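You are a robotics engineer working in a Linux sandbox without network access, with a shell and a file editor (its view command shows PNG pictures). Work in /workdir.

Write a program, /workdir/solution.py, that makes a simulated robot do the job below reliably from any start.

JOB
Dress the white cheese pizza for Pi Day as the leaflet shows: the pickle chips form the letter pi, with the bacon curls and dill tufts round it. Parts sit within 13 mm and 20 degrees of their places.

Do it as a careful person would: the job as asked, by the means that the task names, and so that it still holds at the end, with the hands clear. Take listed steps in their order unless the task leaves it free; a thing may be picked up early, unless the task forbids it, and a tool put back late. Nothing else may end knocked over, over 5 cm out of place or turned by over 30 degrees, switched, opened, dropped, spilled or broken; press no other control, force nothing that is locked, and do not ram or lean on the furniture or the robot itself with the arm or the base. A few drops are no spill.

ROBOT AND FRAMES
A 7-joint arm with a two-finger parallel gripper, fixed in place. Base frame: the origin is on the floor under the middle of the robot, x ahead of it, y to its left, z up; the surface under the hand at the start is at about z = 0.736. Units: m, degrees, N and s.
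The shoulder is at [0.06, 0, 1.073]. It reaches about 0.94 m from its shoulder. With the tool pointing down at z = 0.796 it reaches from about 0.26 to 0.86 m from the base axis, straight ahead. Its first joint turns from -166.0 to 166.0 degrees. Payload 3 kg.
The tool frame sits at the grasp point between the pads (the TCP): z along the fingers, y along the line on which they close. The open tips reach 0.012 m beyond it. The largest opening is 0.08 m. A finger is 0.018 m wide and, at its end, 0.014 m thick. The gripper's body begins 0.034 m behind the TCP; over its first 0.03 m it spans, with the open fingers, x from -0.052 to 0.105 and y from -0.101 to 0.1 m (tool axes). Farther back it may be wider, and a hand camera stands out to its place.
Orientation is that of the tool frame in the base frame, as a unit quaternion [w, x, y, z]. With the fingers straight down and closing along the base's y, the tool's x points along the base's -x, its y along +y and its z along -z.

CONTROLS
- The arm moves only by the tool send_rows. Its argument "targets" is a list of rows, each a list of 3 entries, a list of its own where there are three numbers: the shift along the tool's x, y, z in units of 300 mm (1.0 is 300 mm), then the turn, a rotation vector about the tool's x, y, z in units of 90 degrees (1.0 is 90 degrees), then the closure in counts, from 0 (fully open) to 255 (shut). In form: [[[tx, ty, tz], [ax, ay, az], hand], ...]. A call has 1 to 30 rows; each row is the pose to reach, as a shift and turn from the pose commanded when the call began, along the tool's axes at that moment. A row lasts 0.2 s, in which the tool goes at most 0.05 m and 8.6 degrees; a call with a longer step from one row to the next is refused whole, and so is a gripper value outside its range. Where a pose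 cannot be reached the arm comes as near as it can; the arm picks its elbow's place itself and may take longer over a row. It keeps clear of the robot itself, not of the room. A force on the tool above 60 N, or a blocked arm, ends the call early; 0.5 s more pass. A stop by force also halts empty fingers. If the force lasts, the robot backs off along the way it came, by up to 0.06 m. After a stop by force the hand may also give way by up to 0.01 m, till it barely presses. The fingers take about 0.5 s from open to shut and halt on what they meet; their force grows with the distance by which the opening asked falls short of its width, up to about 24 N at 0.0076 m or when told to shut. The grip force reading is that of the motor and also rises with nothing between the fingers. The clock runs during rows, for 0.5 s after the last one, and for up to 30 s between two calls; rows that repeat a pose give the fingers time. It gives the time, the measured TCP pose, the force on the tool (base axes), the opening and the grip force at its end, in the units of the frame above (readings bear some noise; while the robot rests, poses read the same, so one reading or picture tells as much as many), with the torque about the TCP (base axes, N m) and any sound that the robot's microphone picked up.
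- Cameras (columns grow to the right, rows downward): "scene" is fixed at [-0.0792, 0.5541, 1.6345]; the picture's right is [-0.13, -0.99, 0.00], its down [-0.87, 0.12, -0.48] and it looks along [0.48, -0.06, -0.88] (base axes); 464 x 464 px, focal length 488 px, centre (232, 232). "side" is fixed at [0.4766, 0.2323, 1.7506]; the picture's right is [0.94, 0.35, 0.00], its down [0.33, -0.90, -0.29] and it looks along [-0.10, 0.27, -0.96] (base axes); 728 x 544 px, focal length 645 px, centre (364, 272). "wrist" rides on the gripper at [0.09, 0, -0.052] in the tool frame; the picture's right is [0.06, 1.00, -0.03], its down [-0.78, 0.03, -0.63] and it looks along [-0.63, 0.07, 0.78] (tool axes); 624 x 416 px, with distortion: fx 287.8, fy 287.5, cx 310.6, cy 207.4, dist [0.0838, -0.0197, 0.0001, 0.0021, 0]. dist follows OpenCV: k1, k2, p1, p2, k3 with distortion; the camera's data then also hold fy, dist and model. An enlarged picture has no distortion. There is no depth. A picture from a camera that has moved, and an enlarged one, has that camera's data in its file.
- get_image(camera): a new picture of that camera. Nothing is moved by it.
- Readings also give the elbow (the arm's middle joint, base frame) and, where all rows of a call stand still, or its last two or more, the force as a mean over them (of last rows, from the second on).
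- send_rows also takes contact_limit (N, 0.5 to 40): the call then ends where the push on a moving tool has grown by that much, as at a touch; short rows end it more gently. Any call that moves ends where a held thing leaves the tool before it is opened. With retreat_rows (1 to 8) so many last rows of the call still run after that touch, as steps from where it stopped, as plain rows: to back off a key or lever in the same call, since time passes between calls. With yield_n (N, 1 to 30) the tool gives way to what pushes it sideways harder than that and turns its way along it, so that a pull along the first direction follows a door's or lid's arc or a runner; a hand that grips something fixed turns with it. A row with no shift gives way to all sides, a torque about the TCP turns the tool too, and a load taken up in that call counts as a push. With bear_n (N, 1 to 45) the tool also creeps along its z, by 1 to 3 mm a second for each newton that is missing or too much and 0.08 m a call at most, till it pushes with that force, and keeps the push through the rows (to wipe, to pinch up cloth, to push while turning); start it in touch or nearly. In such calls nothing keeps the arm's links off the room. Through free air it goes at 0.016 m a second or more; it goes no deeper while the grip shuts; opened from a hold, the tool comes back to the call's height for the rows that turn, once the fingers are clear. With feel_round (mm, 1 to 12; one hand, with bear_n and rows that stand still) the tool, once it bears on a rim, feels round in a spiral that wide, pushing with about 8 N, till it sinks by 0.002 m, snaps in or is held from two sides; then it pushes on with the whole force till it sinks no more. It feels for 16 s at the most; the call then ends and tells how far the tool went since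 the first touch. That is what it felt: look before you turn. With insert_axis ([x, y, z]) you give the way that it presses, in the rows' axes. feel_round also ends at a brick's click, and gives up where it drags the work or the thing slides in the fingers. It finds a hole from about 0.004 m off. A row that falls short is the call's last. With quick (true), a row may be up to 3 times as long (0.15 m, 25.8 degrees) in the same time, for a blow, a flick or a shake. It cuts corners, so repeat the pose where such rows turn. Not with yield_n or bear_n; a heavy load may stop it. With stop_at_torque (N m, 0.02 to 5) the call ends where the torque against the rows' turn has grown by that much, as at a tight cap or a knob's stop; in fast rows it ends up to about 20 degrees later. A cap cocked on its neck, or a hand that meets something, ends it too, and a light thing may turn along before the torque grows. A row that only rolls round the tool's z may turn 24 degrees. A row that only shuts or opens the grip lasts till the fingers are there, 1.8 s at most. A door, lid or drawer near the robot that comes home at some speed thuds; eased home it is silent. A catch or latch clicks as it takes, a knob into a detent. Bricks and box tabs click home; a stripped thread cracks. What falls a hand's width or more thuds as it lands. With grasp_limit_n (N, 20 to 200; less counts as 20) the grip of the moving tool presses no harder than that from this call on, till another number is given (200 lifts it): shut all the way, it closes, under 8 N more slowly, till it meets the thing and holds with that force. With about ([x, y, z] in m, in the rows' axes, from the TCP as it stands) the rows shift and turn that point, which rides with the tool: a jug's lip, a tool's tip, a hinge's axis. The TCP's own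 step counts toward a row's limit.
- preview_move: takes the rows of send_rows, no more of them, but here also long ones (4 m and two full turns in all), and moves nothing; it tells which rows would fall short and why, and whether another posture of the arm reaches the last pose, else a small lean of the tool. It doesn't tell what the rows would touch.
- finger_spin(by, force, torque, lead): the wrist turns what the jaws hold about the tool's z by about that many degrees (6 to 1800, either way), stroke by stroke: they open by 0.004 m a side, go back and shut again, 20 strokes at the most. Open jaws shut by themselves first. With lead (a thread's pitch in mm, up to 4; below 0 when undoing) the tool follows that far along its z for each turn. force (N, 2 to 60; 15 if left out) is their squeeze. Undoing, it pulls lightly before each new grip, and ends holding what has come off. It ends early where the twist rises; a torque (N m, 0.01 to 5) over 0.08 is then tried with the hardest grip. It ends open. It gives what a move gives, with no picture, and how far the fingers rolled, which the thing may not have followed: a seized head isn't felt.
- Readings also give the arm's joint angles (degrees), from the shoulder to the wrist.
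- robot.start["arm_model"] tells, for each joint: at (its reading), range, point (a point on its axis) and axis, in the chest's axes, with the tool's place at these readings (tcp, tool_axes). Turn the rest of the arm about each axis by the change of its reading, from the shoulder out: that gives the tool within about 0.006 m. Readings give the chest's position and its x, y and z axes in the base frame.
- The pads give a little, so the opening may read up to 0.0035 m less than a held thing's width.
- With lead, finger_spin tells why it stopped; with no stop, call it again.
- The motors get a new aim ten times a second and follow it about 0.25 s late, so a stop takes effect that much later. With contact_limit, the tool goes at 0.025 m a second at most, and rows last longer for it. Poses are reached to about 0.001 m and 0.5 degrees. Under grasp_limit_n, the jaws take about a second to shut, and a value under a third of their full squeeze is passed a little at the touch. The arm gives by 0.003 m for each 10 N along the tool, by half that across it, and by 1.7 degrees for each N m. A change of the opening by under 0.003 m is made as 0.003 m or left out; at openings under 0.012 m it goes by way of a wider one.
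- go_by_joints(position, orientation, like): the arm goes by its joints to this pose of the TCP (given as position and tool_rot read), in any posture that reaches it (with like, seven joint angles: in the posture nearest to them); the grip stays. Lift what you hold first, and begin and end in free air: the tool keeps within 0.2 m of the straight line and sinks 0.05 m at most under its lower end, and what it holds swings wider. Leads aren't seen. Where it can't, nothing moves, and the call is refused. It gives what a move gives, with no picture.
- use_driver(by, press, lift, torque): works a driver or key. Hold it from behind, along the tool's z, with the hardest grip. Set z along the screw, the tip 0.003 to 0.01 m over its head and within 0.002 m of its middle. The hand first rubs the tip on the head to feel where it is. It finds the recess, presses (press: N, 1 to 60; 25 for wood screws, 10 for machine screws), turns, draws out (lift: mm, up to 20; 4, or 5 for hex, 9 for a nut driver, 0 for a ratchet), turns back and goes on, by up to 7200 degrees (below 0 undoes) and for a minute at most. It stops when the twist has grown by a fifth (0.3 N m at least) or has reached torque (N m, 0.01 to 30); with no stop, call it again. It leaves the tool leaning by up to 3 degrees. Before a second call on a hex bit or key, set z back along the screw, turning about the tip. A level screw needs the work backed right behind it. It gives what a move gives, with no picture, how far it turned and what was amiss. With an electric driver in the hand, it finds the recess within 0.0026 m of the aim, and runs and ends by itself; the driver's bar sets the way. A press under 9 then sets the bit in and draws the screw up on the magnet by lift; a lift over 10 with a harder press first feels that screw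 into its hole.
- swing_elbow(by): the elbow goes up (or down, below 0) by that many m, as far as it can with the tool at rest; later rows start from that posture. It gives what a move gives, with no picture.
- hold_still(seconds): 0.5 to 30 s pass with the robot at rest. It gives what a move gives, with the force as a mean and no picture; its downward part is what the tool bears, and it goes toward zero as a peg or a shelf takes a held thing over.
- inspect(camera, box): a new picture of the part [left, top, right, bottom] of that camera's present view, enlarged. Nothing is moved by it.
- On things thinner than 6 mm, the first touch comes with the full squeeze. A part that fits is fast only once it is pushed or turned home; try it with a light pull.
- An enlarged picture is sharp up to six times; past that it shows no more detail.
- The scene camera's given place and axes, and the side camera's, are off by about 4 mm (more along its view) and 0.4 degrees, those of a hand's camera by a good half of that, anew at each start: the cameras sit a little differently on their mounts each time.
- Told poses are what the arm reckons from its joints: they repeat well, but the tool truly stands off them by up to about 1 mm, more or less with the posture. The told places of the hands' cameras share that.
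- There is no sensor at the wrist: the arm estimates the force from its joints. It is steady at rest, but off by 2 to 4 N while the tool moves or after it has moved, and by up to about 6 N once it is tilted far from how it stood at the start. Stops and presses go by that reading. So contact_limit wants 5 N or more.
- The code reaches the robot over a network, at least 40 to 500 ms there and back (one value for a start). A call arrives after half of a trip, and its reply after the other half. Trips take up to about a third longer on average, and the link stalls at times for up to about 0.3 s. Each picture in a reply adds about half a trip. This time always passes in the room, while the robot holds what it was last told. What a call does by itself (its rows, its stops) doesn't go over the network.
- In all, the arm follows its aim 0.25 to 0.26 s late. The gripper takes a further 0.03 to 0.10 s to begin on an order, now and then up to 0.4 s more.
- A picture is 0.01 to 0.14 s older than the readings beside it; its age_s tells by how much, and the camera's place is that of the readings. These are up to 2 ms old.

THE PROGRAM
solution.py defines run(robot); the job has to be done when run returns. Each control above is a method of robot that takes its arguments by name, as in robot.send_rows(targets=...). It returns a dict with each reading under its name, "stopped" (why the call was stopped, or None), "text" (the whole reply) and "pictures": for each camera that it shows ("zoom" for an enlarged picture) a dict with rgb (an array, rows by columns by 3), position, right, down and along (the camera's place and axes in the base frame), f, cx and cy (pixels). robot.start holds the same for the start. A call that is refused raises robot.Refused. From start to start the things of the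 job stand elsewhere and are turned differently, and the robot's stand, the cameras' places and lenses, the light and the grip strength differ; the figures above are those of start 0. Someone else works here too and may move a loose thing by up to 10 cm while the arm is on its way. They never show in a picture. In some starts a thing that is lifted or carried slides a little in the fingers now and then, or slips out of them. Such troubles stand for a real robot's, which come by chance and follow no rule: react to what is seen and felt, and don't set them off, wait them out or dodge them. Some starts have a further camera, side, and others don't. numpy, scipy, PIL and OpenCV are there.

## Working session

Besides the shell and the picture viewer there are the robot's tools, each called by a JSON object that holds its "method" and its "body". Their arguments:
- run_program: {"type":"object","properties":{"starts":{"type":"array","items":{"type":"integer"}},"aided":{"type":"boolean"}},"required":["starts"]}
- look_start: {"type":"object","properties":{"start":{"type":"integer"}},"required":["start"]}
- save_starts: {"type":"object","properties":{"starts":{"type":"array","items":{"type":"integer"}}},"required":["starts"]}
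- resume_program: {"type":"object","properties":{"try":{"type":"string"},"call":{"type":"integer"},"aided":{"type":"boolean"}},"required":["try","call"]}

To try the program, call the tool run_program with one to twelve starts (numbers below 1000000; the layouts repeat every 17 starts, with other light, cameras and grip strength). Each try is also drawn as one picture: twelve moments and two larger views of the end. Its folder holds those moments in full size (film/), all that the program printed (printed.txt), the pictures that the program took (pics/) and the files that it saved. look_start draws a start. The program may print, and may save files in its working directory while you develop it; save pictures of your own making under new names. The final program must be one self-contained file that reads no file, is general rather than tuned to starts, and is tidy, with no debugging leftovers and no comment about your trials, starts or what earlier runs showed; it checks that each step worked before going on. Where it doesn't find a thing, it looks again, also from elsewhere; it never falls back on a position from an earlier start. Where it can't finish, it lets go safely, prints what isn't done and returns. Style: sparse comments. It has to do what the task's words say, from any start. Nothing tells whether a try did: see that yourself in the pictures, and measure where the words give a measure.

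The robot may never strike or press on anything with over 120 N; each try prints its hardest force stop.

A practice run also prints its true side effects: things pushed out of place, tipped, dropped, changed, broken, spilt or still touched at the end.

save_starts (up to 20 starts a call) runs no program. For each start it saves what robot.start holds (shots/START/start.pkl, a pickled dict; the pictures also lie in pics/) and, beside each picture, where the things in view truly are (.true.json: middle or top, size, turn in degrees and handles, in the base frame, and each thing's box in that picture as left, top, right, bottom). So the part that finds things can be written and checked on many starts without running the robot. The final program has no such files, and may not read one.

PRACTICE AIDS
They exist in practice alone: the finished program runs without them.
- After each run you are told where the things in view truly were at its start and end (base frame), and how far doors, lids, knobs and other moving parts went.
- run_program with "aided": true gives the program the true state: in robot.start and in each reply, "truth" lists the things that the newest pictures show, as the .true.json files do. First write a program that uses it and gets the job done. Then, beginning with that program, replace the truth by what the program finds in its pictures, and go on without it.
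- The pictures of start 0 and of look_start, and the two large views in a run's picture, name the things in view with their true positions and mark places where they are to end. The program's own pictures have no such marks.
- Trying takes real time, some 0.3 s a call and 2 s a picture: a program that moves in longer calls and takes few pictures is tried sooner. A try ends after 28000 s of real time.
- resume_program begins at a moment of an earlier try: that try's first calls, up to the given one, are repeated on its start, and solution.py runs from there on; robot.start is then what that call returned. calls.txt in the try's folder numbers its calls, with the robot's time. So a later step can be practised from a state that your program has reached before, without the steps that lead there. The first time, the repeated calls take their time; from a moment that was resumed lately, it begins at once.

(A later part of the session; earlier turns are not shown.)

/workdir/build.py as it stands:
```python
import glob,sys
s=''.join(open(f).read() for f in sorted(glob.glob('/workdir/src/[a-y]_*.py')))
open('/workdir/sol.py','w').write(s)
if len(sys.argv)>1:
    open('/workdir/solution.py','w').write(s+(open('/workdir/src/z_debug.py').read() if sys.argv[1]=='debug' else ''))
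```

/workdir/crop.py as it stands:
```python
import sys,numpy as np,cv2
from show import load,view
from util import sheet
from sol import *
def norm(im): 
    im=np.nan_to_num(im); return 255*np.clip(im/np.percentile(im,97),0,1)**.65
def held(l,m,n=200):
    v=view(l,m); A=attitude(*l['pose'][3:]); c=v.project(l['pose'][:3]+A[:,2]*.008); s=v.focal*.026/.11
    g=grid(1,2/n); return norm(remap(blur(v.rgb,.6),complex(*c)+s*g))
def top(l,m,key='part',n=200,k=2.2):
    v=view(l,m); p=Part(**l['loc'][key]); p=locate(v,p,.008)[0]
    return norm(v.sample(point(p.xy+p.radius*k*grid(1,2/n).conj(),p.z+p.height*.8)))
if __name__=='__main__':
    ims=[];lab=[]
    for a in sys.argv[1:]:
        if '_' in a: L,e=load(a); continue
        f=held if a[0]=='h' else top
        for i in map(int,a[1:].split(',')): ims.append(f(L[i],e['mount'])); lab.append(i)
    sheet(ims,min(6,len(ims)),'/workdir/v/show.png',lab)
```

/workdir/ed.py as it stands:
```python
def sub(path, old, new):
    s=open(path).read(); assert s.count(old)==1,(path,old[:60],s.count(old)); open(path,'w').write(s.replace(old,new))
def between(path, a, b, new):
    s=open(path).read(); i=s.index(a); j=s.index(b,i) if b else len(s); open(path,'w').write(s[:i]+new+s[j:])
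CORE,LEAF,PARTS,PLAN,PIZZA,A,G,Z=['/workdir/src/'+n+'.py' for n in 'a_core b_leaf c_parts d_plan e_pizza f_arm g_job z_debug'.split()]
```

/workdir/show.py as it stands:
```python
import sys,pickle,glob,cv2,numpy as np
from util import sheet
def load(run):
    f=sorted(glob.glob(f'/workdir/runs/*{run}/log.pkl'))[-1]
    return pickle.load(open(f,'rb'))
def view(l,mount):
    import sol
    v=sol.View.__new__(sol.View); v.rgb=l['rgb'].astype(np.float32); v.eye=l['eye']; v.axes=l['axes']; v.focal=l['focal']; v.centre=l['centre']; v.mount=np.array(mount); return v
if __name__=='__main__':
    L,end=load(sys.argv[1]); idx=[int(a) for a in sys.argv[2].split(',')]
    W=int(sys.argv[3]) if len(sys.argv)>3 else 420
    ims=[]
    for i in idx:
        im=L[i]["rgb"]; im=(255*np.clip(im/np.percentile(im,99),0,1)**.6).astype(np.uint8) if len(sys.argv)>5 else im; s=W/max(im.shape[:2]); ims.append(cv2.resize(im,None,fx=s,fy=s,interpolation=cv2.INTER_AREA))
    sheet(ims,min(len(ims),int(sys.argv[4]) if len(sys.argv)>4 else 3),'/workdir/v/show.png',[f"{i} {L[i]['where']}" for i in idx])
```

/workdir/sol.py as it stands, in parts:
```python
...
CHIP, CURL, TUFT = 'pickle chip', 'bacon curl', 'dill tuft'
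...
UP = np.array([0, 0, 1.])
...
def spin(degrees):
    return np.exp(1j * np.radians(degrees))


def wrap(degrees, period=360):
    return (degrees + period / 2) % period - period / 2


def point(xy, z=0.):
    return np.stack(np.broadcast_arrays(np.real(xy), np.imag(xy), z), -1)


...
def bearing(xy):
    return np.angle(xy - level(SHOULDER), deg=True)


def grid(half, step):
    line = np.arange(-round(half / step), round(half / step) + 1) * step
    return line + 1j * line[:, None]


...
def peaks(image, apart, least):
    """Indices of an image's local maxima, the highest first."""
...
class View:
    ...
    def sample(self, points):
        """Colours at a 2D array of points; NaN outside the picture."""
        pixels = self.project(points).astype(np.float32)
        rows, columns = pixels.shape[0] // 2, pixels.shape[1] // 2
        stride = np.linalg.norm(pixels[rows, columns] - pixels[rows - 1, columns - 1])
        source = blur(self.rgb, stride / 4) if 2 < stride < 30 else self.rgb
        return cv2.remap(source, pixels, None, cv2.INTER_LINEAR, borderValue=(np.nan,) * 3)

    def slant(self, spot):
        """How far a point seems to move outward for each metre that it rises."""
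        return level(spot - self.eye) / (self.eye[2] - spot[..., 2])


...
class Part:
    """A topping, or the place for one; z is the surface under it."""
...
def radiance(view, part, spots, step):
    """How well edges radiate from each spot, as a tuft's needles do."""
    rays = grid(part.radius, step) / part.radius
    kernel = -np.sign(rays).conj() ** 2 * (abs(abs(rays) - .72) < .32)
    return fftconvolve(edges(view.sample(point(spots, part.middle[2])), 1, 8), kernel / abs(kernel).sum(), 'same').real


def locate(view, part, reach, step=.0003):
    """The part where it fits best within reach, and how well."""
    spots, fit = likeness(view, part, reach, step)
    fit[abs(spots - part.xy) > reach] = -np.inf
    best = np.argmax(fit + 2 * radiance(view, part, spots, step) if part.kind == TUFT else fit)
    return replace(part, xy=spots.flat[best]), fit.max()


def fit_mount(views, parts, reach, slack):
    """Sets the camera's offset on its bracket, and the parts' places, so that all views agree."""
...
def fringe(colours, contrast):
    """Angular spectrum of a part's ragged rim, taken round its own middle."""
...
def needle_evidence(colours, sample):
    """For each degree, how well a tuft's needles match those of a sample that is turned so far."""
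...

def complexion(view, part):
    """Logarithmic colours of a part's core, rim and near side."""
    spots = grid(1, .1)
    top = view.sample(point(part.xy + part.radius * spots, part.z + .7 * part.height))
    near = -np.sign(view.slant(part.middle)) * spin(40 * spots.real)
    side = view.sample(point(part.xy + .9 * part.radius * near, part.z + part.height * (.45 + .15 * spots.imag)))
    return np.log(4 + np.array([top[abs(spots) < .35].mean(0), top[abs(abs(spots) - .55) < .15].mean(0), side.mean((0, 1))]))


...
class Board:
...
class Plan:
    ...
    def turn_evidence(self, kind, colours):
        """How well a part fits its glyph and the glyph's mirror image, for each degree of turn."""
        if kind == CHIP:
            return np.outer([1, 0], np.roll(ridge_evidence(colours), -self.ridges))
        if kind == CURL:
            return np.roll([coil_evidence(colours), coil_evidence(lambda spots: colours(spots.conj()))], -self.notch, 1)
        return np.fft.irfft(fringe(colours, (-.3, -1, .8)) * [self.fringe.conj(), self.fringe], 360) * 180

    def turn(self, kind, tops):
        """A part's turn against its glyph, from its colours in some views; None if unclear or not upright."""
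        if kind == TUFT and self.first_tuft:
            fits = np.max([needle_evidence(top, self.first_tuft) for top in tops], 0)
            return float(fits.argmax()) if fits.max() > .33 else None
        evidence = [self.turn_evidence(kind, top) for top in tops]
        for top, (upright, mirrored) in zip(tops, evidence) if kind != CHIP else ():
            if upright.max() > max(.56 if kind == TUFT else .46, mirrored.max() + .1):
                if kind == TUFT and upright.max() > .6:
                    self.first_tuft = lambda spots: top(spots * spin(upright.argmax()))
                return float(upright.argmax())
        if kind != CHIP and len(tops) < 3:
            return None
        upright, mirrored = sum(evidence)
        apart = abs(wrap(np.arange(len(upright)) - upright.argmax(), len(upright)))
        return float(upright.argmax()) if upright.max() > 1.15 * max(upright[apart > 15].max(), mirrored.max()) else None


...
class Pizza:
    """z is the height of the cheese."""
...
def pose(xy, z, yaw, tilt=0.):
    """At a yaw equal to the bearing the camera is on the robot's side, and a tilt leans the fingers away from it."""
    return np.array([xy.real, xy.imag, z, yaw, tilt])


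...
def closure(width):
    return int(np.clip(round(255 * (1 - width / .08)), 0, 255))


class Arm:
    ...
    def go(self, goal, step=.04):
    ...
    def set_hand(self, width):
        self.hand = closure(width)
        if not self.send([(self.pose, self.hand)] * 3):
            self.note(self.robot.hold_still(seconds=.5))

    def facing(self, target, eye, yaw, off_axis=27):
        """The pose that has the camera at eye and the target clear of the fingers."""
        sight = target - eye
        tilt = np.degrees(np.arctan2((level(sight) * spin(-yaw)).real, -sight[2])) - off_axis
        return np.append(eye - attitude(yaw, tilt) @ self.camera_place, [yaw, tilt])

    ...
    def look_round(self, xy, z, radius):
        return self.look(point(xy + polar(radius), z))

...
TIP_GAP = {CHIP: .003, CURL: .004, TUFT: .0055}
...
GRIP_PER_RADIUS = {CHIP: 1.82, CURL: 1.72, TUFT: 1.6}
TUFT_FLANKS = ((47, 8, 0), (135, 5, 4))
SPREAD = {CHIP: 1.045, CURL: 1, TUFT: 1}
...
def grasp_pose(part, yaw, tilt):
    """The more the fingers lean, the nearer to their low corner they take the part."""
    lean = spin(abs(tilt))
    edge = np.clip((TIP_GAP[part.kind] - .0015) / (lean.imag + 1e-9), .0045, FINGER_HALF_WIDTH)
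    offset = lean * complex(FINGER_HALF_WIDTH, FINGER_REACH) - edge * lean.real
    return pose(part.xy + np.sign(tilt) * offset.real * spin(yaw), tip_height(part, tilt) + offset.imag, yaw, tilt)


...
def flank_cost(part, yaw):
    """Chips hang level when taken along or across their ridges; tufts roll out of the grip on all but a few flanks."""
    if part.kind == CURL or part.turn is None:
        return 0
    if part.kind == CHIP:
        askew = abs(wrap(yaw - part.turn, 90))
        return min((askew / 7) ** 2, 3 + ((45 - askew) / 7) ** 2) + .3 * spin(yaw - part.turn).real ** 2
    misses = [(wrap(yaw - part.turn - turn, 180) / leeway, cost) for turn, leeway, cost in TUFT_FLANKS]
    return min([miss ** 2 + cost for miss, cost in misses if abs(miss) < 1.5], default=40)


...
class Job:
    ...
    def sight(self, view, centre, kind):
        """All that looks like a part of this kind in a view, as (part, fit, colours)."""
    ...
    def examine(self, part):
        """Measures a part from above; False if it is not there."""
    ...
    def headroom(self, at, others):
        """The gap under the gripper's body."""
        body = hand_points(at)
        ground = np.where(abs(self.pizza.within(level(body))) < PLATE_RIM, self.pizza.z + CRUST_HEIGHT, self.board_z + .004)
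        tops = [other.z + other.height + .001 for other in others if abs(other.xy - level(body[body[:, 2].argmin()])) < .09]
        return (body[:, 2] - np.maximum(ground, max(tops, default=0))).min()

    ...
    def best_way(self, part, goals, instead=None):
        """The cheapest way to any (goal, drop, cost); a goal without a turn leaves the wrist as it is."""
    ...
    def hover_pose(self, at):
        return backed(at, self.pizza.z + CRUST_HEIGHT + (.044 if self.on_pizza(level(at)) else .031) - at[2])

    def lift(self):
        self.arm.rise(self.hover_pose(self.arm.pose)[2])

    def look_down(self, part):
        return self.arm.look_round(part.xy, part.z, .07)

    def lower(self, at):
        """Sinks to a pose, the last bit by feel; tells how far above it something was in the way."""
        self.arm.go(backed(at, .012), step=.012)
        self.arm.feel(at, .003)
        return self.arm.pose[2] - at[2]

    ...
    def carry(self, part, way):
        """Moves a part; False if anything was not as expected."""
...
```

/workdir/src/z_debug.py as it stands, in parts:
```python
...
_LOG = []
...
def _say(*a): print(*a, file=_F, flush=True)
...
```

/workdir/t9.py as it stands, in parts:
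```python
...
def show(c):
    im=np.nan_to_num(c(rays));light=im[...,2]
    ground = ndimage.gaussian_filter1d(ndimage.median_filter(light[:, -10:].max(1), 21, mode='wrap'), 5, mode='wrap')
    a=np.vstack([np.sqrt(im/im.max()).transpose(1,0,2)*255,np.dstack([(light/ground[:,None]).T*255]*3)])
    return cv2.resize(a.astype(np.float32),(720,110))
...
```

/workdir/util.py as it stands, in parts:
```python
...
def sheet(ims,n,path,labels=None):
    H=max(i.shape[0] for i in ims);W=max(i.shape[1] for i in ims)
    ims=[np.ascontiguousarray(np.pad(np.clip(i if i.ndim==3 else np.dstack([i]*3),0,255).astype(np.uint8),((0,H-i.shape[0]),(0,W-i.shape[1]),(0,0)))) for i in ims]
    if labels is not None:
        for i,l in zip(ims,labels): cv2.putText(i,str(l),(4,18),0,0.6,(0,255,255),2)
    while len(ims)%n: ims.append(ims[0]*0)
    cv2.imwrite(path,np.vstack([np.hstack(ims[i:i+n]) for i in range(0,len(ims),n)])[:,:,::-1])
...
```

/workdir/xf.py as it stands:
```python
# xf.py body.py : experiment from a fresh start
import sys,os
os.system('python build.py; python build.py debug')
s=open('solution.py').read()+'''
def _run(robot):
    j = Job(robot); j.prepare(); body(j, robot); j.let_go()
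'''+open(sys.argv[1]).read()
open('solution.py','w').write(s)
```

View /workdir/v/show.png

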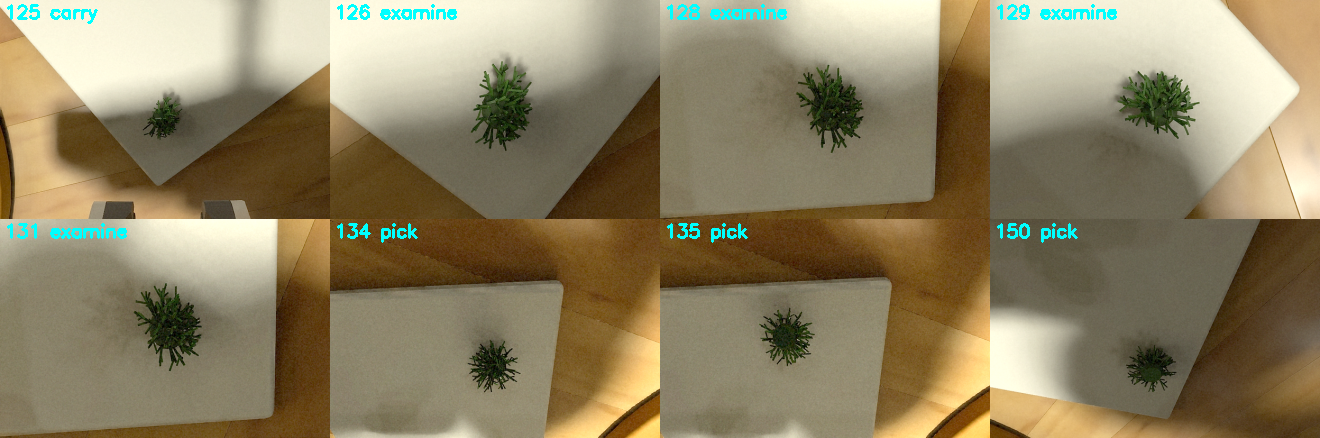

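```bash
cd /workdir && cat > x6.py <<'E'
def topview(j, part):
    a = j.arm; a.hand = 0
    yaw = float(np.clip(a.pose[3], bearing(part.xy) + 45, bearing(part.xy) + 175))
    a.go(a.facing(part.middle, part.middle + .17 * UP, yaw, 14))
    v = a.look_round(part.xy, part.z, .036); _LOG[-1]['note'] = 1
    seen, fit = locate(v, part, .014); part.xy = seen.xy
    top = lambda s, xy=seen.xy: v.sample(point(xy + part.radius * s, part.z + .5 * part.height))
    if not j.plan.first_tuft: return j.plan.turn(TUFT, [top]), 0
    fits = needle_evidence(top, j.plan.first_tuft)
    return (float(fits.argmax()) if fits.max() > .33 and fit > .65 else None), fits.max()
def gp(part, yaw, tilt, var):
    at = grasp_pose(part, yaw, tilt)
    if tilt: at[:3] += point(np.sign(tilt) * var * .001 * spin(yaw))
    else: at[2] -= var * .001
    return at
def body(j, robot):
    a = j.arm; rng = np.random.default_rng(int(j.pizza.radius * 1e7)); n = 0
    out = spin(bearing(j.pizza.xy))
    for part, home in zip(sorted((p for p in j.parts if p.kind == TUFT), key=lambda p: abs(p.xy)), j.pizza.xy + out * np.array([-.02 + .035j, -.02 - .035j, .035])):
        j.examine(part)
        j.carry(part, j.best_way(part, [(replace(part, xy=home, z=j.pizza.z, turn=None), 0, 0)]))
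        while part.turn is not None and n < 45:
            n += 1
            d = rng.uniform(36, 54); tilt = int(rng.choice([0, 0, -23, -28, 13])); h = float(rng.choice([.0015, .005, .007])); var = float(rng.choice([0, 2.5]))
            yaws = [y for y in part.turn + d + 180 * np.arange(-3, 3) if -60 < y - bearing(home) < 190]
            yaw = float(rng.choice(yaws)); half = int(round((yaw - part.turn - d) / 180)) % 2
            if tilt > 0 and j.headroom(grasp_pose(part, yaw, tilt), []) < 0: tilt = 0
            a.hand = closure(2 * part.radius + .008)
            a.go(j.hover_pose(gp(part, yaw, tilt, var))); top = part.xy
            part.xy = locate(j.look_down(part), part, .012)[0].xy
            j.lower(gp(part, yaw, tilt, var)); a.set_hand(1.6 * part.radius); w, f = a.reply['width'] / part.radius, a.reply['grip_force']
            j.lift(); f2 = a.reply['grip_force']
            to = float(np.clip(yaw + rng.uniform(-25, 25), bearing(home) - 60, bearing(home) + 190))
            at = gp(replace(part, xy=home, z=part.z + h), to, tilt, var)
            a.go(j.hover_pose(at)); j.lower(at); a.set_hand(2 * part.radius + .004); j.lift()
            expect = part.turn + to - yaw; part.xy = home
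            part.turn, fit = topview(j, part)
            e = (part.xy - home) * spin(-to + 180 * half) * 1e3
            _say('X', len(_LOG) - 1, f'{d:.0f}', half, tilt, var, h * 1e3, f'{w:.2f}', f, f2, f'{e.real:.1f} {e.imag:.1f}', 999 if part.turn is None else f'{wrap(part.turn - expect):.0f}', f'{fit:.2f}')
E
python xf.py x6.py
```

```text
(no output)
```

{"method": "run_program", "body": {"starts": [60,64,57], "aided": true}}

```text
start 60: the program crashed; ended at 498 s after 348 calls; force stops 0; side effects: none; picture: runs/046_start60/film.png
truly, at the start (base frame, m): pickle chip middle [0.283, 0.511, 0.751], turned -41.0 degrees; pickle chip middle [0.243, 0.55, 0.751], turned -89.0 degrees; pickle chip middle [0.207, 0.588, 0.751], turned 151.0 degrees; pickle chip middle [0.173, 0.628, 0.751], turned -142.0 degrees; pickle chip middle [0.323, 0.55, 0.751], turned 96.0 degrees; pickle chip middle [0.285, 0.586, 0.751], turned -49.0 degrees; pickle chip middle [0.247, 0.625, 0.751], turned -27.0 degrees; pickle chip middle [0.212, 0.668, 0.751], turned 156.0 degrees; pickle chip middle [0.363, 0.586, 0.751], turned -145.0 degrees; pickle chip middle [0.327, 0.625, 0.751], turned 140.0 degrees; pickle chip middle [0.287, 0.663, 0.751], turned -46.0 degrees; pickle chip middle [0.25, 0.703, 0.751], turned -110.0 degrees; pickle chip middle [0.402, 0.622, 0.751], turned -173.0 degrees; bacon curl middle [0.751, 0.191, 0.753], turned 19.0 degrees; bacon curl middle [0.778, 0.285, 0.753], turned 137.0 degrees; bacon curl middle [0.773, 0.324, 0.753], turned -8.0 degrees
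truly, at the end (base frame, m): pickle chip middle [0.284, 0.512, 0.751], turned -41.0 degrees; pickle chip middle [0.244, 0.55, 0.751], turned -89.0 degrees; pickle chip middle [0.207, 0.589, 0.751], turned 151.0 degrees; pickle chip middle [0.173, 0.628, 0.751], turned -142.0 degrees; pickle chip middle [0.323, 0.551, 0.751], turned 96.0 degrees; pickle chip middle [0.286, 0.587, 0.751], turned -49.0 degrees; pickle chip middle [0.248, 0.626, 0.751], turned -27.0 degrees; pickle chip middle [0.212, 0.668, 0.751], turned 156.0 degrees; pickle chip middle [0.363, 0.587, 0.751], turned -145.0 degrees; pickle chip middle [0.327, 0.626, 0.751], turned 140.0 degrees; pickle chip middle [0.287, 0.663, 0.751], turned -45.0 degrees; pickle chip middle [0.25, 0.704, 0.751], turned -110.0 degrees; pickle chip middle [0.402, 0.623, 0.751], turned -173.0 degrees; bacon curl middle [0.751, 0.191, 0.753], turned 19.0 degrees; bacon curl middle [0.778, 0.285, 0.753], turned 137.0 degrees; bacon curl middle [0.773, 0.324, 0.753], turned -8.0 degrees
Traceback (most recent call last):
  File "solution.py", line 1450, in run
    try: _run(_Robot(robot))
         ~~~~^^^^^^^^^^^^^^^
  File "solution.py", line 1459, in _run
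    j = Job(robot); j.prepare(); body(j, robot); j.let_go()
                                 ~~~~^^^^^^^^^^
  File "solution.py", line 1488, in body
    a.go(j.hover_pose(gp(part, yaw, tilt, var))); top = part.xy
    ~~~~^^^^^^^^^^^^^^^^^^^^^^^^^^^^^^^^^^^^^^^^
  File "solution.py", line 675, in go
    raise Trouble('the arm did not get where it had to')
<run_path>.Trouble: the arm did not get where it had to

start 64: the program ran to its end; ended at 636 s after 425 calls; force stops 0; side effects: none; picture: runs/046_start64/film.png
truly, at the start (base frame, m): pickle chip middle [0.293, 0.513, 0.747], turned -50.0 degrees; pickle chip middle [0.259, 0.558, 0.747], turned -98.0 degrees; pickle chip middle [0.229, 0.603, 0.747], turned 142.0 degrees; pickle chip middle [0.201, 0.648, 0.747], turned -151.0 degrees; pickle chip middle [0.339, 0.546, 0.747], turned 87.0 degrees; pickle chip middle [0.307, 0.589, 0.747], turned -58.0 degrees; pickle chip middle [0.275, 0.634, 0.747], turned -36.0 degrees; pickle chip middle [0.246, 0.682, 0.747], turned 147.0 degrees; pickle chip middle [0.385, 0.576, 0.747], turned -154.0 degrees; pickle chip middle [0.355, 0.621, 0.747], turned 131.0 degrees; pickle chip middle [0.321, 0.665, 0.747], turned -55.0 degrees; pickle chip middle [0.29, 0.711, 0.747], turned -119.0 degrees; pickle chip middle [0.43, 0.606, 0.747], turned 178.0 degrees; bacon curl middle [0.64, 0.197, 0.75], turned 118.0 degrees; bacon curl middle [0.695, 0.235, 0.75], turned -31.0 degrees; bacon curl middle [0.728, 0.28, 0.75], turned -136.0 degrees
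truly, at the end (base frame, m): pickle chip middle [0.293, 0.513, 0.747], turned -50.0 degrees; pickle chip middle [0.259, 0.558, 0.747], turned -98.0 degrees; pickle chip middle [0.228, 0.603, 0.747], turned 142.0 degrees; pickle chip middle [0.201, 0.648, 0.747], turned -151.0 degrees; pickle chip middle [0.339, 0.546, 0.747], turned 87.0 degrees; pickle chip middle [0.307, 0.588, 0.747], turned -58.0 degrees; pickle chip middle [0.275, 0.634, 0.747], turned -36.0 degrees; pickle chip middle [0.246, 0.682, 0.747], turned 147.0 degrees; pickle chip middle [0.385, 0.576, 0.747], turned -154.0 degrees; pickle chip middle [0.355, 0.621, 0.747], turned 131.0 degrees; pickle chip middle [0.321, 0.665, 0.747], turned -55.0 degrees; pickle chip middle [0.29, 0.711, 0.747], turned -119.0 degrees; pickle chip middle [0.43, 0.606, 0.747], turned 178.0 degrees; bacon curl middle [0.64, 0.197, 0.75], turned 118.0 degrees; bacon curl middle [0.695, 0.235, 0.75], turned -31.0 degrees; bacon curl middle [0.728, 0.28, 0.75], turned -136.0 degrees

start 57: the program ran to its end; ended at 1146 s after 683 calls; force stops 0; side effects: none; picture: runs/046_start57/film.png
truly, at the start (base frame, m): pickle chip middle [0.291, 0.514, 0.762], turned -56.0 degrees; pickle chip middle [0.261, 0.563, 0.762], turned -104.0 degrees; pickle chip middle [0.235, 0.612, 0.762], turned 136.0 degrees; pickle chip middle [0.212, 0.659, 0.762], turned -157.0 degrees; pickle chip middle [0.34, 0.542, 0.762], turned 81.0 degrees; pickle chip middle [0.313, 0.589, 0.762], turned -64.0 degrees; pickle chip middle [0.285, 0.637, 0.762], turned -42.0 degrees; pickle chip middle [0.261, 0.689, 0.762], turned 141.0 degrees; pickle chip middle [0.39, 0.568, 0.762], turned -160.0 degrees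; pickle chip middle [0.364, 0.616, 0.762], turned 125.0 degrees; pickle chip middle [0.335, 0.664, 0.762], turned -61.0 degrees; pickle chip middle [0.309, 0.714, 0.762], turned -125.0 degrees; pickle chip middle [0.438, 0.593, 0.762], turned 172.0 degrees; bacon curl middle [0.606, 0.148, 0.765], turned -11.0 degrees; bacon curl middle [0.67, 0.201, 0.765], turned -141.0 degrees; bacon curl middle [0.687, 0.253, 0.765], turned -69.0 degrees
truly, at the end (base frame, m): pickle chip middle [0.291, 0.514, 0.762], turned -56.0 degrees; pickle chip middle [0.261, 0.563, 0.762], turned -104.0 degrees; pickle chip middle [0.235, 0.612, 0.762], turned 136.0 degrees; pickle chip middle [0.212, 0.659, 0.762], turned -157.0 degrees; pickle chip middle [0.34, 0.542, 0.762], turned 81.0 degrees; pickle chip middle [0.313, 0.589, 0.762], turned -64.0 degrees; pickle chip middle [0.285, 0.637, 0.762], turned -42.0 degrees; pickle chip middle [0.261, 0.689, 0.762], turned 141.0 degrees; pickle chip middle [0.39, 0.568, 0.762], turned -160.0 degrees; pickle chip middle [0.364, 0.616, 0.762], turned 125.0 degrees; pickle chip middle [0.335, 0.664, 0.762], turned -61.0 degrees; pickle chip middle [0.309, 0.714, 0.762], turned -125.0 degrees; pickle chip middle [0.438, 0.593, 0.762], turned 172.0 degrees; bacon curl middle [0.606, 0.148, 0.765], turned -11.0 degrees; bacon curl middle [0.67, 0.201, 0.765], turned -141.0 degrees; bacon curl middle [0.687, 0.253, 0.765], turned -69.0 degrees
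```

```bash
cd /workdir && cat > xs.py <<'E'
import sys,glob
R=[]
for f in sorted(sum((glob.glob(f'runs/{a}*/trace.txt') for a in sys.argv[1:]),[])):
    for l in open(f):
        if l.startswith('X '): R.append([f.split('/')[1][-2:]]+l.split()[1:])
R.sort(key=lambda r:(int(r[4])<-15 and 2 or int(r[4])>0,float(r[5]),int(r[2])))
print('run V d half tilt var h w f f2 dx dy dturn fit')
for r in R: print(r[0],r[1],'d'+r[2],r[3],r[4],r[5][0],'h'+r[6][0],r[7][1:],round(float(r[8])),round(float(r[9])),round(float(r[10])),round(float(r[11])),r[12],r[13][1:])
E
python xs.py 046
```

```text
run V d half tilt var h w f f2 dx dy dturn fit
64 33 d37 0 0 0 h5 .70 6 5 6 -1 -4 .63
64 41 d37 0 0 0 h7 .58 1 0 -13 5 999 .26
57 75 d38 1 0 0 h5 .74 5 5 -1 2 -3 .69
60 63 d38 1 0 0 h7 .71 14 14 -2 -2 -0 .34
57 59 d39 0 0 0 h1 .78 9 8 1 1 7 .74
64 73 d39 1 0 0 h5 .74 8 9 1 0 -4 .64
64 79 d39 1 0 0 h5 .72 11 11 1 1 -5 .65
57 109 d40 0 0 0 h5 .78 9 9 -5 -2 1 .73
57 115 d40 0 0 0 h5 .74 6 6 -3 -2 -4 .74
57 105 d42 0 0 0 h7 .77 7 7 -2 -1 1 .75
57 113 d43 0 0 0 h5 .77 6 6 -1 -1 1 .76
60 55 d44 1 0 0 h5 .76 10 11 1 1 1 .75
60 69 d45 0 0 0 h5 .62 0 0 -13 -4 999 .14
57 43 d46 1 0 0 h7 .74 7 7 3 1 1 .75
57 71 d47 1 0 0 h7 .77 9 9 3 1 -0 .71
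57 107 d48 0 0 0 h7 .77 7 7 0 0 0 .76
64 29 d49 1 0 0 h7 .76 10 9 -2 -1 3 .38
57 99 d50 0 0 0 h7 .77 8 8 -8 0 -0 .76
57 91 d53 0 0 0 h5 .77 6 7 -1 2 0 .71
57 31 d36 1 0 2 h5 .77 6 7 2 -1 -3 .76
57 47 d38 1 0 2 h5 .67 3 2 3 0 999 .18
64 31 d38 1 0 2 h7 .59 2 2 4 8 3 .73
57 101 d39 0 0 2 h5 .74 7 7 0 0 -3 .69
57 41 d40 1 0 2 h1 .74 5 5 1 -1 1 .78
57 117 d41 0 0 2 h5 .74 5 5 -3 1 -1 .68
60 61 d41 1 0 2 h5 .77 11 10 0 0 1 .63
64 65 d41 0 0 2 h5 .74 12 12 -3 0 -4 .61
57 73 d44 1 0 2 h1 .74 7 6 0 1 4 .71
64 85 d45 1 0 2 h7 .74 9 9 2 1 -0 .49
60 29 d48 1 0 2 h7 .73 10 10 1 -1 2 .70
57 57 d49 0 0 2 h5 .77 7 7 -6 0 1 .73
57 119 d49 0 0 2 h7 .77 7 7 -5 -1 2 .75
60 33 d50 1 0 2 h5 .76 12 11 -1 2 -135 .34
57 85 d52 0 0 2 h5 .77 8 8 -6 1 -1 .74
64 81 d52 1 0 2 h1 .76 16 16 -2 1 1 .60
64 87 d52 0 0 2 h1 .59 1 1 -4 -4 999 .22
64 51 d53 0 0 2 h1 .76 10 10 0 0 1 .72
57 81 d54 0 0 2 h1 .77 8 9 -4 2 -1 .73
60 27 d37 1 13 0 h5 .68 5 6 -6 1 -14 .71
57 65 d38 1 13 0 h7 .58 1 1 2 -1 -5 .68
57 61 d39 0 13 0 h7 .74 8 7 -4 1 -3 .75
60 49 d51 1 13 0 h5 .73 11 10 8 2 4 .74
57 87 d52 1 13 0 h7 .77 8 8 -4 2 0 .72
64 69 d52 1 13 0 h1 .76 13 13 3 0 -0 .66
57 37 d36 1 13 2 h1 .61 0 0 -6 0 14 .71
60 47 d37 0 13 2 h7 .53 16 15 0 -8 18 .40
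64 27 d38 0 13 2 h7 .58 0 0 1 -2 -8 .71
64 37 d40 0 13 2 h7 .74 12 12 -3 1 -5 .72
57 97 d41 0 13 2 h5 .77 8 8 -3 -2 1 .75
57 121 d44 0 13 2 h5 .77 6 6 -4 0 -0 .78
64 55 d46 1 13 2 h1 .74 17 17 0 1 4 .67
64 67 d48 0 13 2 h1 .76 16 16 -4 -1 1 .65
57 77 d52 0 13 2 h7 .77 7 7 -7 0 -0 .75
57 69 d37 0 -28 0 h5 .63 1 1 -4 -2 8 .77
60 43 d37 0 -23 0 h7 .61 1 1 1 -5 8 .75
64 71 d37 0 -23 0 h7 .74 9 8 2 0 -4 .64
64 35 d39 1 -23 0 h7 .76 8 9 -3 2 -2 .70
57 55 d41 0 -23 0 h7 .77 8 8 0 1 -1 .74
57 67 d42 0 -23 0 h7 .78 9 8 -1 0 1 .75
57 89 d43 0 -23 0 h7 .77 8 8 -1 2 2 .75
57 95 d44 0 -28 0 h5 .77 9 8 -1 -1 1 .70
60 45 d45 0 -23 0 h5 .73 13 13 -1 1 1 .66
64 57 d48 0 -28 0 h5 .76 13 13 2 0 999 .32
57 63 d50 0 -28 0 h5 .77 7 7 4 -2 -0 .71
57 103 d51 0 -28 0 h7 .77 8 8 -2 3 6 .70
64 53 d52 0 -28 0 h1 .51 8 8 4 2 -14 .58
60 31 d53 1 -23 0 h1 .71 9 10 0 -1 6 .74
60 67 d53 1 -23 0 h7 .73 14 14 -4 2 -137 .39
57 27 d36 1 -28 2 h1 .61 26 27 -3 3 6 .79
57 33 d36 1 -28 2 h5 .71 4 4 -1 0 9 .80
64 39 d37 0 -23 2 h1 .58 1 0 2 -6 -6 .53
64 75 d37 1 -28 2 h1 .72 12 12 1 -1 -5 .65
60 53 d38 1 -23 2 h1 .71 14 13 1 0 -3 .73
60 65 d38 1 -23 2 h1 .71 7 8 2 5 0 .72
64 77 d38 1 -23 2 h1 .72 7 7 -1 1 -3 .63
57 111 d39 0 -28 2 h5 .74 4 5 -3 0 -5 .74
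57 45 d40 1 -23 2 h7 .78 8 9 -1 -1 2 .68
57 39 d44 1 -28 2 h7 .77 9 8 0 0 1 .76
60 59 d44 1 -28 2 h1 .73 8 8 -1 0 3 .76
57 35 d45 1 -23 2 h1 .74 7 6 1 0 4 .80
57 79 d46 0 -28 2 h5 .74 5 5 -1 0 1 .76
57 83 d46 0 -28 2 h7 .74 6 6 -2 0 2 .73
60 57 d47 1 -23 2 h7 .73 14 14 1 1 0 .75
64 83 d47 1 -28 2 h7 .76 13 13 2 1 1 .67
57 93 d48 1 -28 2 h7 .77 9 8 -5 0 -1 .73
64 49 d49 0 -28 2 h7 .76 12 12 2 0 -0 .68
60 35 d51 0 -28 2 h7 .61 0 0 0 12 999 .12
57 29 d53 1 -23 2 h1 .77 9 9 3 0 -2 .77
60 51 d54 1 -28 2 h5 .73 14 14 -2 1 1 .51
```

```bash
cd /workdir && python crop.py 046_start60 t31,33,35,47,51,63,67,69 046_start64 t27,29,57,85,87,41,39 046_start57 t45,47,49 2>/dev/null
```

```text
(no output)
```

View /workdir/v/show.png

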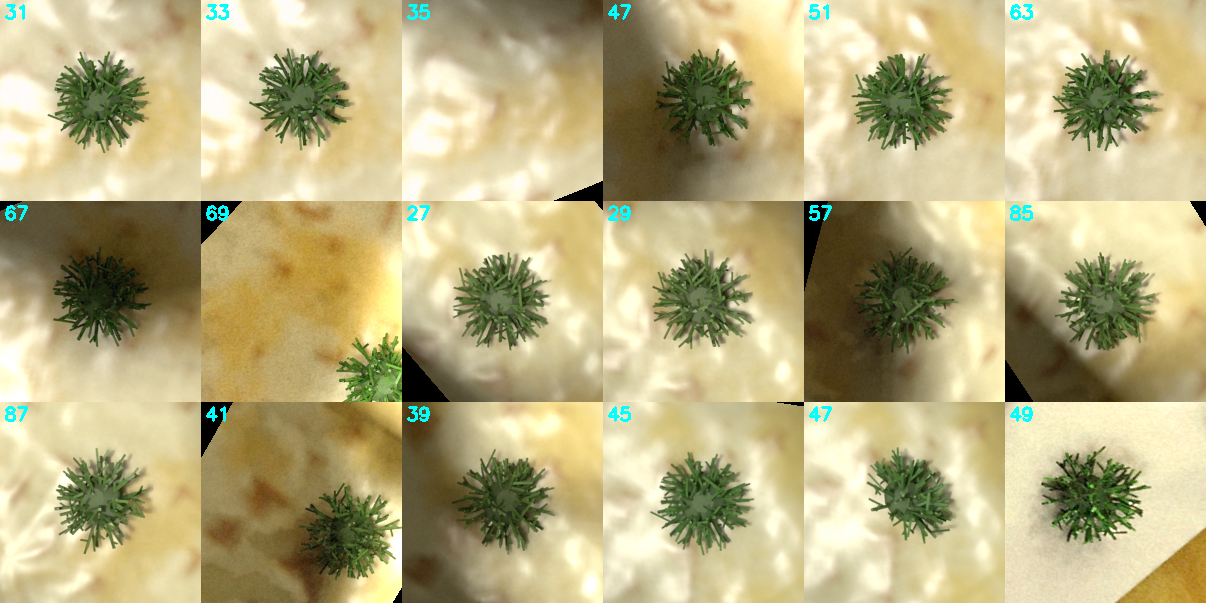

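```bash
cd /workdir && cat > t42.py <<'E'
import sys,numpy as np,cv2
from show import load,view
from util import sheet
from crop import norm
from sol import *
ims=[];lab=[]
def tp(L,e,i):
    v=view(L[i],e['mount']); p=locate(v,Part(**L[i]['loc']['part']),.014)[0]
    return (lambda s: v.sample(point(p.xy+p.radius*s,p.z+.5*p.height))),v.slant(p.middle)
for r,ref,idx in (('046_start60',31,(31,29,33,63,51)),('046_start64',27,(27,31,29,85,87))):
    L,e=load(r); R=tp(L,e,ref)[0]
    for i in idx:
        T,sl=tp(L,e,i); f=needle_evidence(T,R); pk=peaks(np.r_[f,f[:1]][None],10,0)[:3]
        g=np.fft.irfft(fringe(T,(-.3,-1,.8))*fringe(R,(-.3,-1,.8)).conj(),360)*180
        print(r,i,[(int(p[1]),round(float(f[p[1]%360]),2)) for p in pk],g.argmax(),round(g.max(),2),np.round(sl,2))
        t=g.argmax(); im=np.ascontiguousarray(norm(T(grid(1.35,.01)*spin(t))).astype(np.uint8)); cv2.drawMarker(im,(135,135),(255,0,0),0,10); ims.append(im); lab.append(f'{i} {t}')
sheet(ims,5,'v/show.png',lab)
E
python t42.py
```

```text
046_start60 31 [(0, 0.87), (360, 0.87), (137, 0.47)] 0 1.0 (-0.01+0j)
046_start60 29 [(337, 0.71), (114, 0.49), (199, 0.48)] 337 0.87 (-0.01-0j)
046_start60 33 [(352, 0.34), (214, 0.32), (266, 0.27)] 215 0.46 (0.01+0j)
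046_start60 63 [(339, 0.31), (11, 0.26), (287, 0.26)] 339 0.48 (-0.01+0.02j)
046_start60 51 [(313, 0.5), (6, 0.38), (38, 0.36)] 314 0.74 0j
046_start64 27 [(0, 0.87), (360, 0.87), (137, 0.39)] 0 1.0 (-0.02+0.01j)
046_start64 31 [(1, 0.67), (360, 0.66), (223, 0.44)] 1 0.87 (0.01-0.05j)
046_start64 29 [(4, 0.41), (311, 0.29), (358, 0.28)] 3 0.55 0.01j
046_start64 85 [(171, 0.42), (34, 0.37), (341, 0.32)] 171 0.58 (0.01+0j)
046_start64 87 [(292, 0.23), (308, 0.23), (116, 0.23)] 35 0.4 (0.01-0.04j)
```

View /workdir/v/show.png

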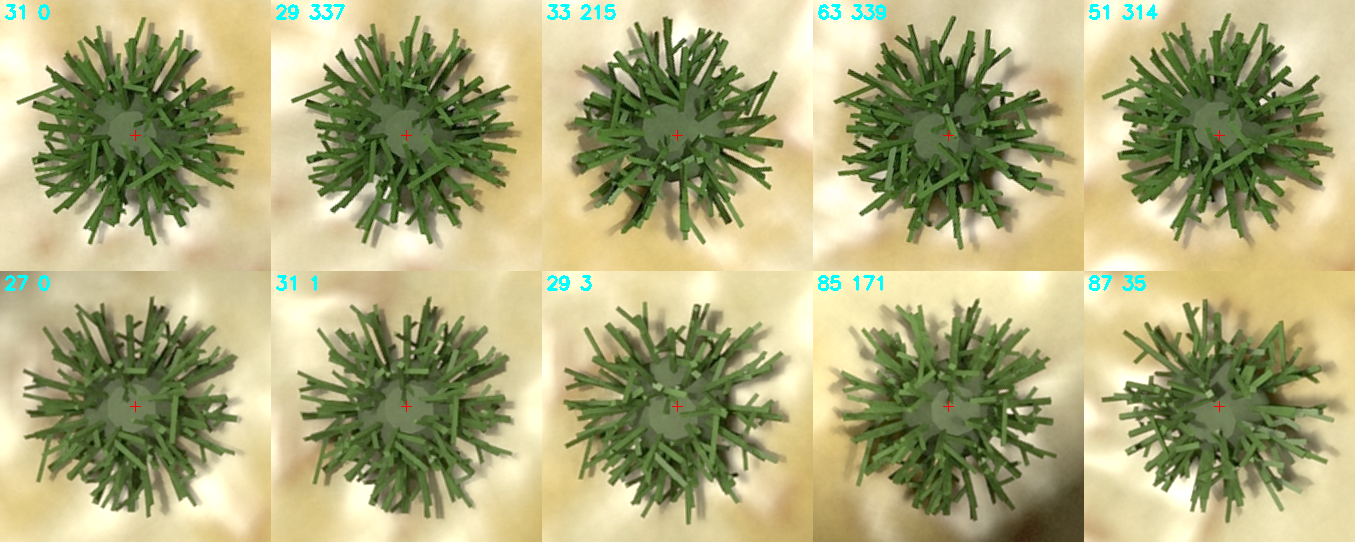

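```bash
cd /workdir && cat > t43.py <<'E'
import sys,glob,numpy as np,cv2
from show import load,view
from sol import *
def tp(L,e,i):
    v=view(L[i],e['mount']); p=locate(v,Part(**L[i]['loc']['part']),.014)[0]
    return (lambda s: v.sample(point(p.xy+p.radius*s,p.z+.5*p.height))),p
if __name__=='__main__':
  for f in sorted(sum((glob.glob(f'runs/{a}*/log.pkl') for a in sys.argv[1:]),[])):
    r=f.split('/')[1]; L,e=load(r); I=[i for i,l in enumerate(L) if l['where']=='examine' and l['loc']['part']['kind']==TUFT][:16]
    R=tp(L,e,I[0])[0]; G={}
    for i in I[1:]:
        T,p=tp(L,e,i); k=next((k for k in G if abs(k-p.xy)<.016),p.xy); G.setdefault(k,[]).append(f'{needle_evidence(T,R).max():.2f}'[1:])
    print(r[:3],r[9:],' '.join(('P' if abs(k-e['pizza']['xy'])<.15 else 'b')+''.join(g) for k,g in G.items()))
E
python t43.py 040 041 042 044
```

```text
040 35 P.41.74 b.73 P.70.66 b.75 P.73.72
040 40 P.69.68 b.71 P.69.70 b.69 P.69.66
040 41 P.33.67 b.79 P.68.72 b.76 P.71.73
041 42 P.71.69 b.73 P.34.67 b.69 P.71.73
041 43 P.60.61.63.59.64 b.78 b.74 P.71.74.71.70.73.72 b.72 P.12
041 44 P.36.61 b.77 P.75.68 b.72 P.71.70
041 45 P.68.67 b.79 P.68.65 b.80 P.70.72
041 46 P.66.66 b.72 P.66.65 b.72 P.69.72
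041 47 P.59.55 b.73 P.60.57 b.72 P.62.65
041 48 P.67 b.72 P.66 b.74.72 P.65.64.63.62 P.61.57.62 P.68.68.66
041 49 P.60.63 b.77 P.65.67 b.79 P.65.71
041 50 P.67.64.68 b.71 P.68.70.66 b.72.73 P.68.70
042 10 P.67.57.55.56 b.79 b.76 P.65.68.70.69 b.73 P.73.72.72.70
042 19 P.68.72 b.80 P.72.67 b.78 P.66.73
042 43 P.74.70 b.80 b.69 P.72.66 b.74 P.71.68
042 47 P.60.61 b.68 P.60.57 b.71 P.64.64
042 48 P.56.70.60.62.62 b.70 P.67.68.69 b.75 P.71.71.71
042 9 P.69.68 b.73 b.74 P.76.71 b.70 P.71.71
044 10 P.37.70 b.78 P.74.74 b.76 b.73 P.72.70
044 48 P.67.71 b.70 P.44.65 b.73 P.67.69
044 57 P.66.69 b.71 P.75.71 b.70 P.70.73
044 60 P.73.77 b.73 b.76.18.18.20.18.19.20.18.18 P.73.74 b.66
044 61 P.72.75 b.77 P.58.72 b.74 b.76 P.79.78
044 64 P.37.27.26.27.28.28.27.26.28.27.27.26.26.29.26
```

```bash
cd /workdir && python - <<'E'
from ed import *
between(PLAN,"    def turn(self, kind, tops):",None,'''    def turn(self, kind, tops):
        """A part's turn against its glyph, from its colours in some views; None if unclear or not upright."""
        if kind == TUFT and self.first_tuft:
            fits = needle_evidence(tops[-1], self.first_tuft)
            return clear_peak(fits, 1.2, .38)
        evidence = [self.turn_evidence(kind, top) for top in tops]
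        for top, (upright, mirrored) in zip(tops, evidence) if kind != CHIP else ():
            if upright.max() > max(.56 if kind == TUFT else .46, mirrored.max() + .1):
                if kind == TUFT and upright.max() > .6:
                    self.first_tuft = lambda spots: top(spots * spin(upright.argmax()))
                return float(upright.argmax())
        if kind != CHIP and len(tops) < 3:
            return None
        upright, mirrored = sum(evidence)
        return clear_peak(upright, 1.15, mirrored.max())
''')
sub(PARTS,'''def complexion(view, part):''','''def clear_peak(evidence, lead, rival):
    """The turn with most evidence, if it leads all other turns and a rival value by a factor."""
    apart = abs(wrap(np.arange(len(evidence)) - evidence.argmax(), len(evidence)))
    return float(evidence.argmax()) if evidence.max() > lead * max(evidence[apart > 15].max(), rival) else None


def complexion(view, part):''')
sub(G,"TUFT_FLANKS = ((47, 8, 0), (135, 5, 4))","TUFT_FLANKS = ((44.5, 3.5, 0), (135, 3, 8))")
sub(G,"if abs(miss) < 1.5], default=40)","if abs(miss) < 3], default=40)")
sub(G,"np.clip((TIP_GAP[part.kind] - .0015) / (lean.imag + 1e-9)","np.clip(TIP_GAP[part.kind] / (2 * lean.imag + 1e-9)")
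E
python build.py; cat > t44.py <<'E'
import sys,glob,numpy as np
from show import load,view
from sol import *
from t43 import tp
for f in sorted(sum((glob.glob(f'runs/{a}*/log.pkl') for a in sys.argv[1:]),[])):
    r=f.split('/')[1]; L,e=load(r)
    j=Job.__new__(Job); j.pizza=Pizza(**e['pizza']); j.boards=[Board(**b) for b in e['boards']]; j.board_z=e['board_z']; j.parts=[]
    rad={p['kind']:p['radius'] for p in e['places']}; j.radius=lambda k:rad[k]
    S=[i for i,l in enumerate(L) if l['where']=='survey' and L[i-1]['where']!='survey']
    out=spin(bearing(j.pizza.xy)); cs=j.pizza.xy+np.array([0,-.03+.34j,-.03-.34j])*out; s=r
    for i in (S[1],S[-1]):
        s+=' |'+''.join(f' {f:.2f}' for f in sorted((q[1] for k,c in enumerate(cs) for q in j.sight(view(L[i+k],e['mount']),c,TUFT)),reverse=True)[:7])
    print(s)
E
python t44.py 040 042 044
```

```text
040_start35 | 0.87 0.87 0.85 0.59 0.57 0.55 0.48 | 0.87 0.86 0.85 0.85 0.83 0.60 0.59
040_start40 | 0.86 0.85 0.84 0.83 0.54 | 0.84 0.83 0.83 0.54
040_start41 | 0.84 0.84 0.81 0.62 0.45 0.45 | 0.84 0.83 0.81 0.61 0.45 0.45
042_start10 | 0.85 0.84 0.82 0.62 0.59 0.48 0.47 | 0.85 0.85 0.84 0.84 0.75 0.61 0.56
042_start19 | 0.84 0.82 0.82 0.61 0.48 0.48 0.48 | 0.85 0.85 0.83 0.81 0.81 0.62 0.54
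042_start43 | 0.84 0.83 0.83 0.82 0.79 0.56 0.47 | 0.85 0.84 0.83 0.83 0.82 0.57 0.45
042_start47 | 0.82 0.81 0.81 0.80 0.80 0.57 0.49 | 0.81 0.80 0.80 0.55 0.41
042_start48 | 0.85 0.84 0.83 0.58 0.46 0.40 | 0.85 0.83 0.81 0.81 0.62 0.47 0.47
042_start9 | 0.84 0.83 0.83 0.82 0.53 0.50 0.42 | 0.85 0.85 0.84 0.84 0.83 0.55 0.49
044_start10 | 0.86 0.84 0.83 0.61 0.59 0.48 0.47 | 0.85 0.84 0.84 0.84 0.82 0.61 0.57
044_start48 | 0.84 0.84 0.83 0.60 0.44 0.43 | 0.85 0.84 0.83 0.82 0.60 0.40
044_start57 | 0.84 0.84 0.81 0.81 0.55 0.49 | 0.83 0.82 0.78 0.54 0.48 0.44 0.44
044_start60 | 0.87 0.86 0.86 0.86 0.83 0.53 0.49 | 0.86 0.86 0.84 0.81 0.52 0.48 0.45
044_start61 | 0.86 0.85 0.83 0.62 0.58 0.50 0.46 | 0.86 0.86 0.86 0.85 0.83 0.63 0.58
044_start64 | 0.84 0.83 0.82 0.82 0.60 0.60 0.45 | 0.82 0.80 0.78 0.77 0.61 0.46 0.40
```

```bash
cd /workdir && python - <<'E'
from ed import *
sub(PARTS,'''    fit[abs(spots - part.xy) > reach] = -np.inf
    best = np.argmax(fit + 2 * radiance(view, part, spots, step) if part.kind == TUFT else fit)
    return replace(part, xy=spots.flat[best]), fit.max()
''','''    fit[abs(spots - part.xy) > reach] = -np.inf
    if part.kind == TUFT:
        # Its soft outline says little about its middle, and fits mere stains half well.
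        return replace(part, xy=spots.flat[np.argmax(fit + 2 * radiance(view, part, spots, step))]), fit.max() ** 2
    return replace(part, xy=spots.flat[fit.argmax()]), fit.max()
''')
E
sed -i 's/step))\]), fit.max() \*\* 2/step))]), max(fit.max(), 0) ** 2/' src/c_parts.py
python build.py; sed -n 324,331p runs/044_start64/calls.txt; cp sol.py solution.py; cat >> solution.py <<'E'
import pickle
def run(robot):
    r0 = dict(robot.hold_still(seconds=.5)); r0['pictures'] = robot.get_image(camera='wrist')['pictures']; robot.start = r0
    a = Arm(robot); out = []
    for k in range(20):
        v = a.look_round(.546+.518j, .764, .03); r = robot.hold_still(seconds=.5 + .25 * k)
        out.append((r['clock'], dict(rgb=v.rgb.astype(np.uint8), eye=v.eye, axes=v.axes, focal=v.focal, centre=v.centre)))
    pickle.dump(out, open('rock.pkl', 'wb'))
E
```

```text
324 469.1 s send_rows
325 470.5 s send_rows
326 472.1 s send_rows
327 472.2 s inspect
328 473.7 s send_rows
329 473.8 s inspect
330 478.0 s send_rows
331 478.1 s inspect
```

{"method": "resume_program", "body": {"try": "044_start64", "call": 328}}

```text
start 64: the program ran to its end; ended at 548 s after 42 calls; force stops 0; side effects: none; picture: runs/047_start64/film.png
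truly, at the start (base frame, m): pickle chip middle [0.293, 0.513, 0.747], turned -50.0 degrees; pickle chip middle [0.259, 0.558, 0.747], turned -98.0 degrees; pickle chip middle [0.229, 0.603, 0.747], turned 142.0 degrees; pickle chip middle [0.201, 0.648, 0.747], turned -151.0 degrees; pickle chip middle [0.339, 0.546, 0.747], turned 87.0 degrees; pickle chip middle [0.307, 0.589, 0.747], turned -58.0 degrees; pickle chip middle [0.275, 0.634, 0.747], turned -36.0 degrees; pickle chip middle [0.246, 0.682, 0.747], turned 147.0 degrees; pickle chip middle [0.385, 0.576, 0.747], turned -154.0 degrees; pickle chip middle [0.355, 0.621, 0.747], turned 131.0 degrees; pickle chip middle [0.321, 0.665, 0.747], turned -55.0 degrees; pickle chip middle [0.29, 0.711, 0.747], turned -119.0 degrees; pickle chip middle [0.43, 0.606, 0.747], turned 178.0 degrees; bacon curl middle [0.64, 0.197, 0.75], turned 118.0 degrees; bacon curl middle [0.695, 0.235, 0.75], turned -31.0 degrees; bacon curl middle [0.728, 0.28, 0.75], turned -136.0 degrees
truly, at the end (base frame, m): pickle chip middle [0.478, 0.493, 0.769], turned -32.0 degrees; pickle chip middle [0.514, 0.501, 0.769], turned 149.0 degrees; pickle chip middle [0.535, 0.362, 0.769], turned 147.0 degrees; pickle chip middle [0.591, 0.445, 0.769], turned 146.0 degrees; pickle chip middle [0.555, 0.336, 0.769], turned 143.0 degrees; pickle chip middle [0.538, 0.482, 0.769], turned -34.0 degrees; pickle chip middle [0.565, 0.464, 0.769], turned -35.0 degrees; pickle chip middle [0.55, 0.393, 0.769], turned 147.0 degrees; pickle chip middle [0.618, 0.426, 0.769], turned 147.0 degrees; pickle chip middle [0.569, 0.419, 0.769], turned 147.0 degrees; pickle chip middle [0.475, 0.406, 0.769], turned -35.0 degrees; pickle chip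 middle [0.521, 0.453, 0.769], turned 147.0 degrees; pickle chip middle [0.5, 0.427, 0.769], turned 147.0 degrees; bacon curl middle [0.593, 0.359, 0.772], turned -37.0 degrees; bacon curl middle [0.457, 0.436, 0.772], turned -37.0 degrees; bacon curl middle [0.588, 0.496, 0.772], turned -47.0 degrees
```

```bash
cd /workdir && cat > t45.py <<'E'
import pickle,numpy as np
from show import load,view
from sol import *
from t43 import tp
L,e=load('044_start64'); R,p0=tp(L,e,109); s=''
for t,l in pickle.load(open('runs/047_start64/rock.pkl','rb')):
    v=view(l,e['mount']); p=locate(v,replace(p0,xy=.546+.518j,z=.7638),.01)[0]
    f=needle_evidence(lambda s: v.sample(point(p.xy+p.radius*s,p.z+.5*p.height)),R)
    s+=f' {t-471:.0f}s:{(f.argmax()+163)%360}/{f.max():.2f}'
print(s)
E
python t45.py
```

```text
 5s:241/0.37 7s:241/0.38 9s:241/0.38 11s:241/0.38 13s:241/0.38 15s:241/0.38 18s:241/0.38 21s:241/0.37 24s:241/0.38 28s:241/0.38 32s:241/0.38 36s:241/0.38 40s:241/0.38 45s:241/0.38 50s:241/0.38 54s:241/0.38 60s:241/0.37 65s:241/0.38 71s:241/0.38 77s:241/0.38
```

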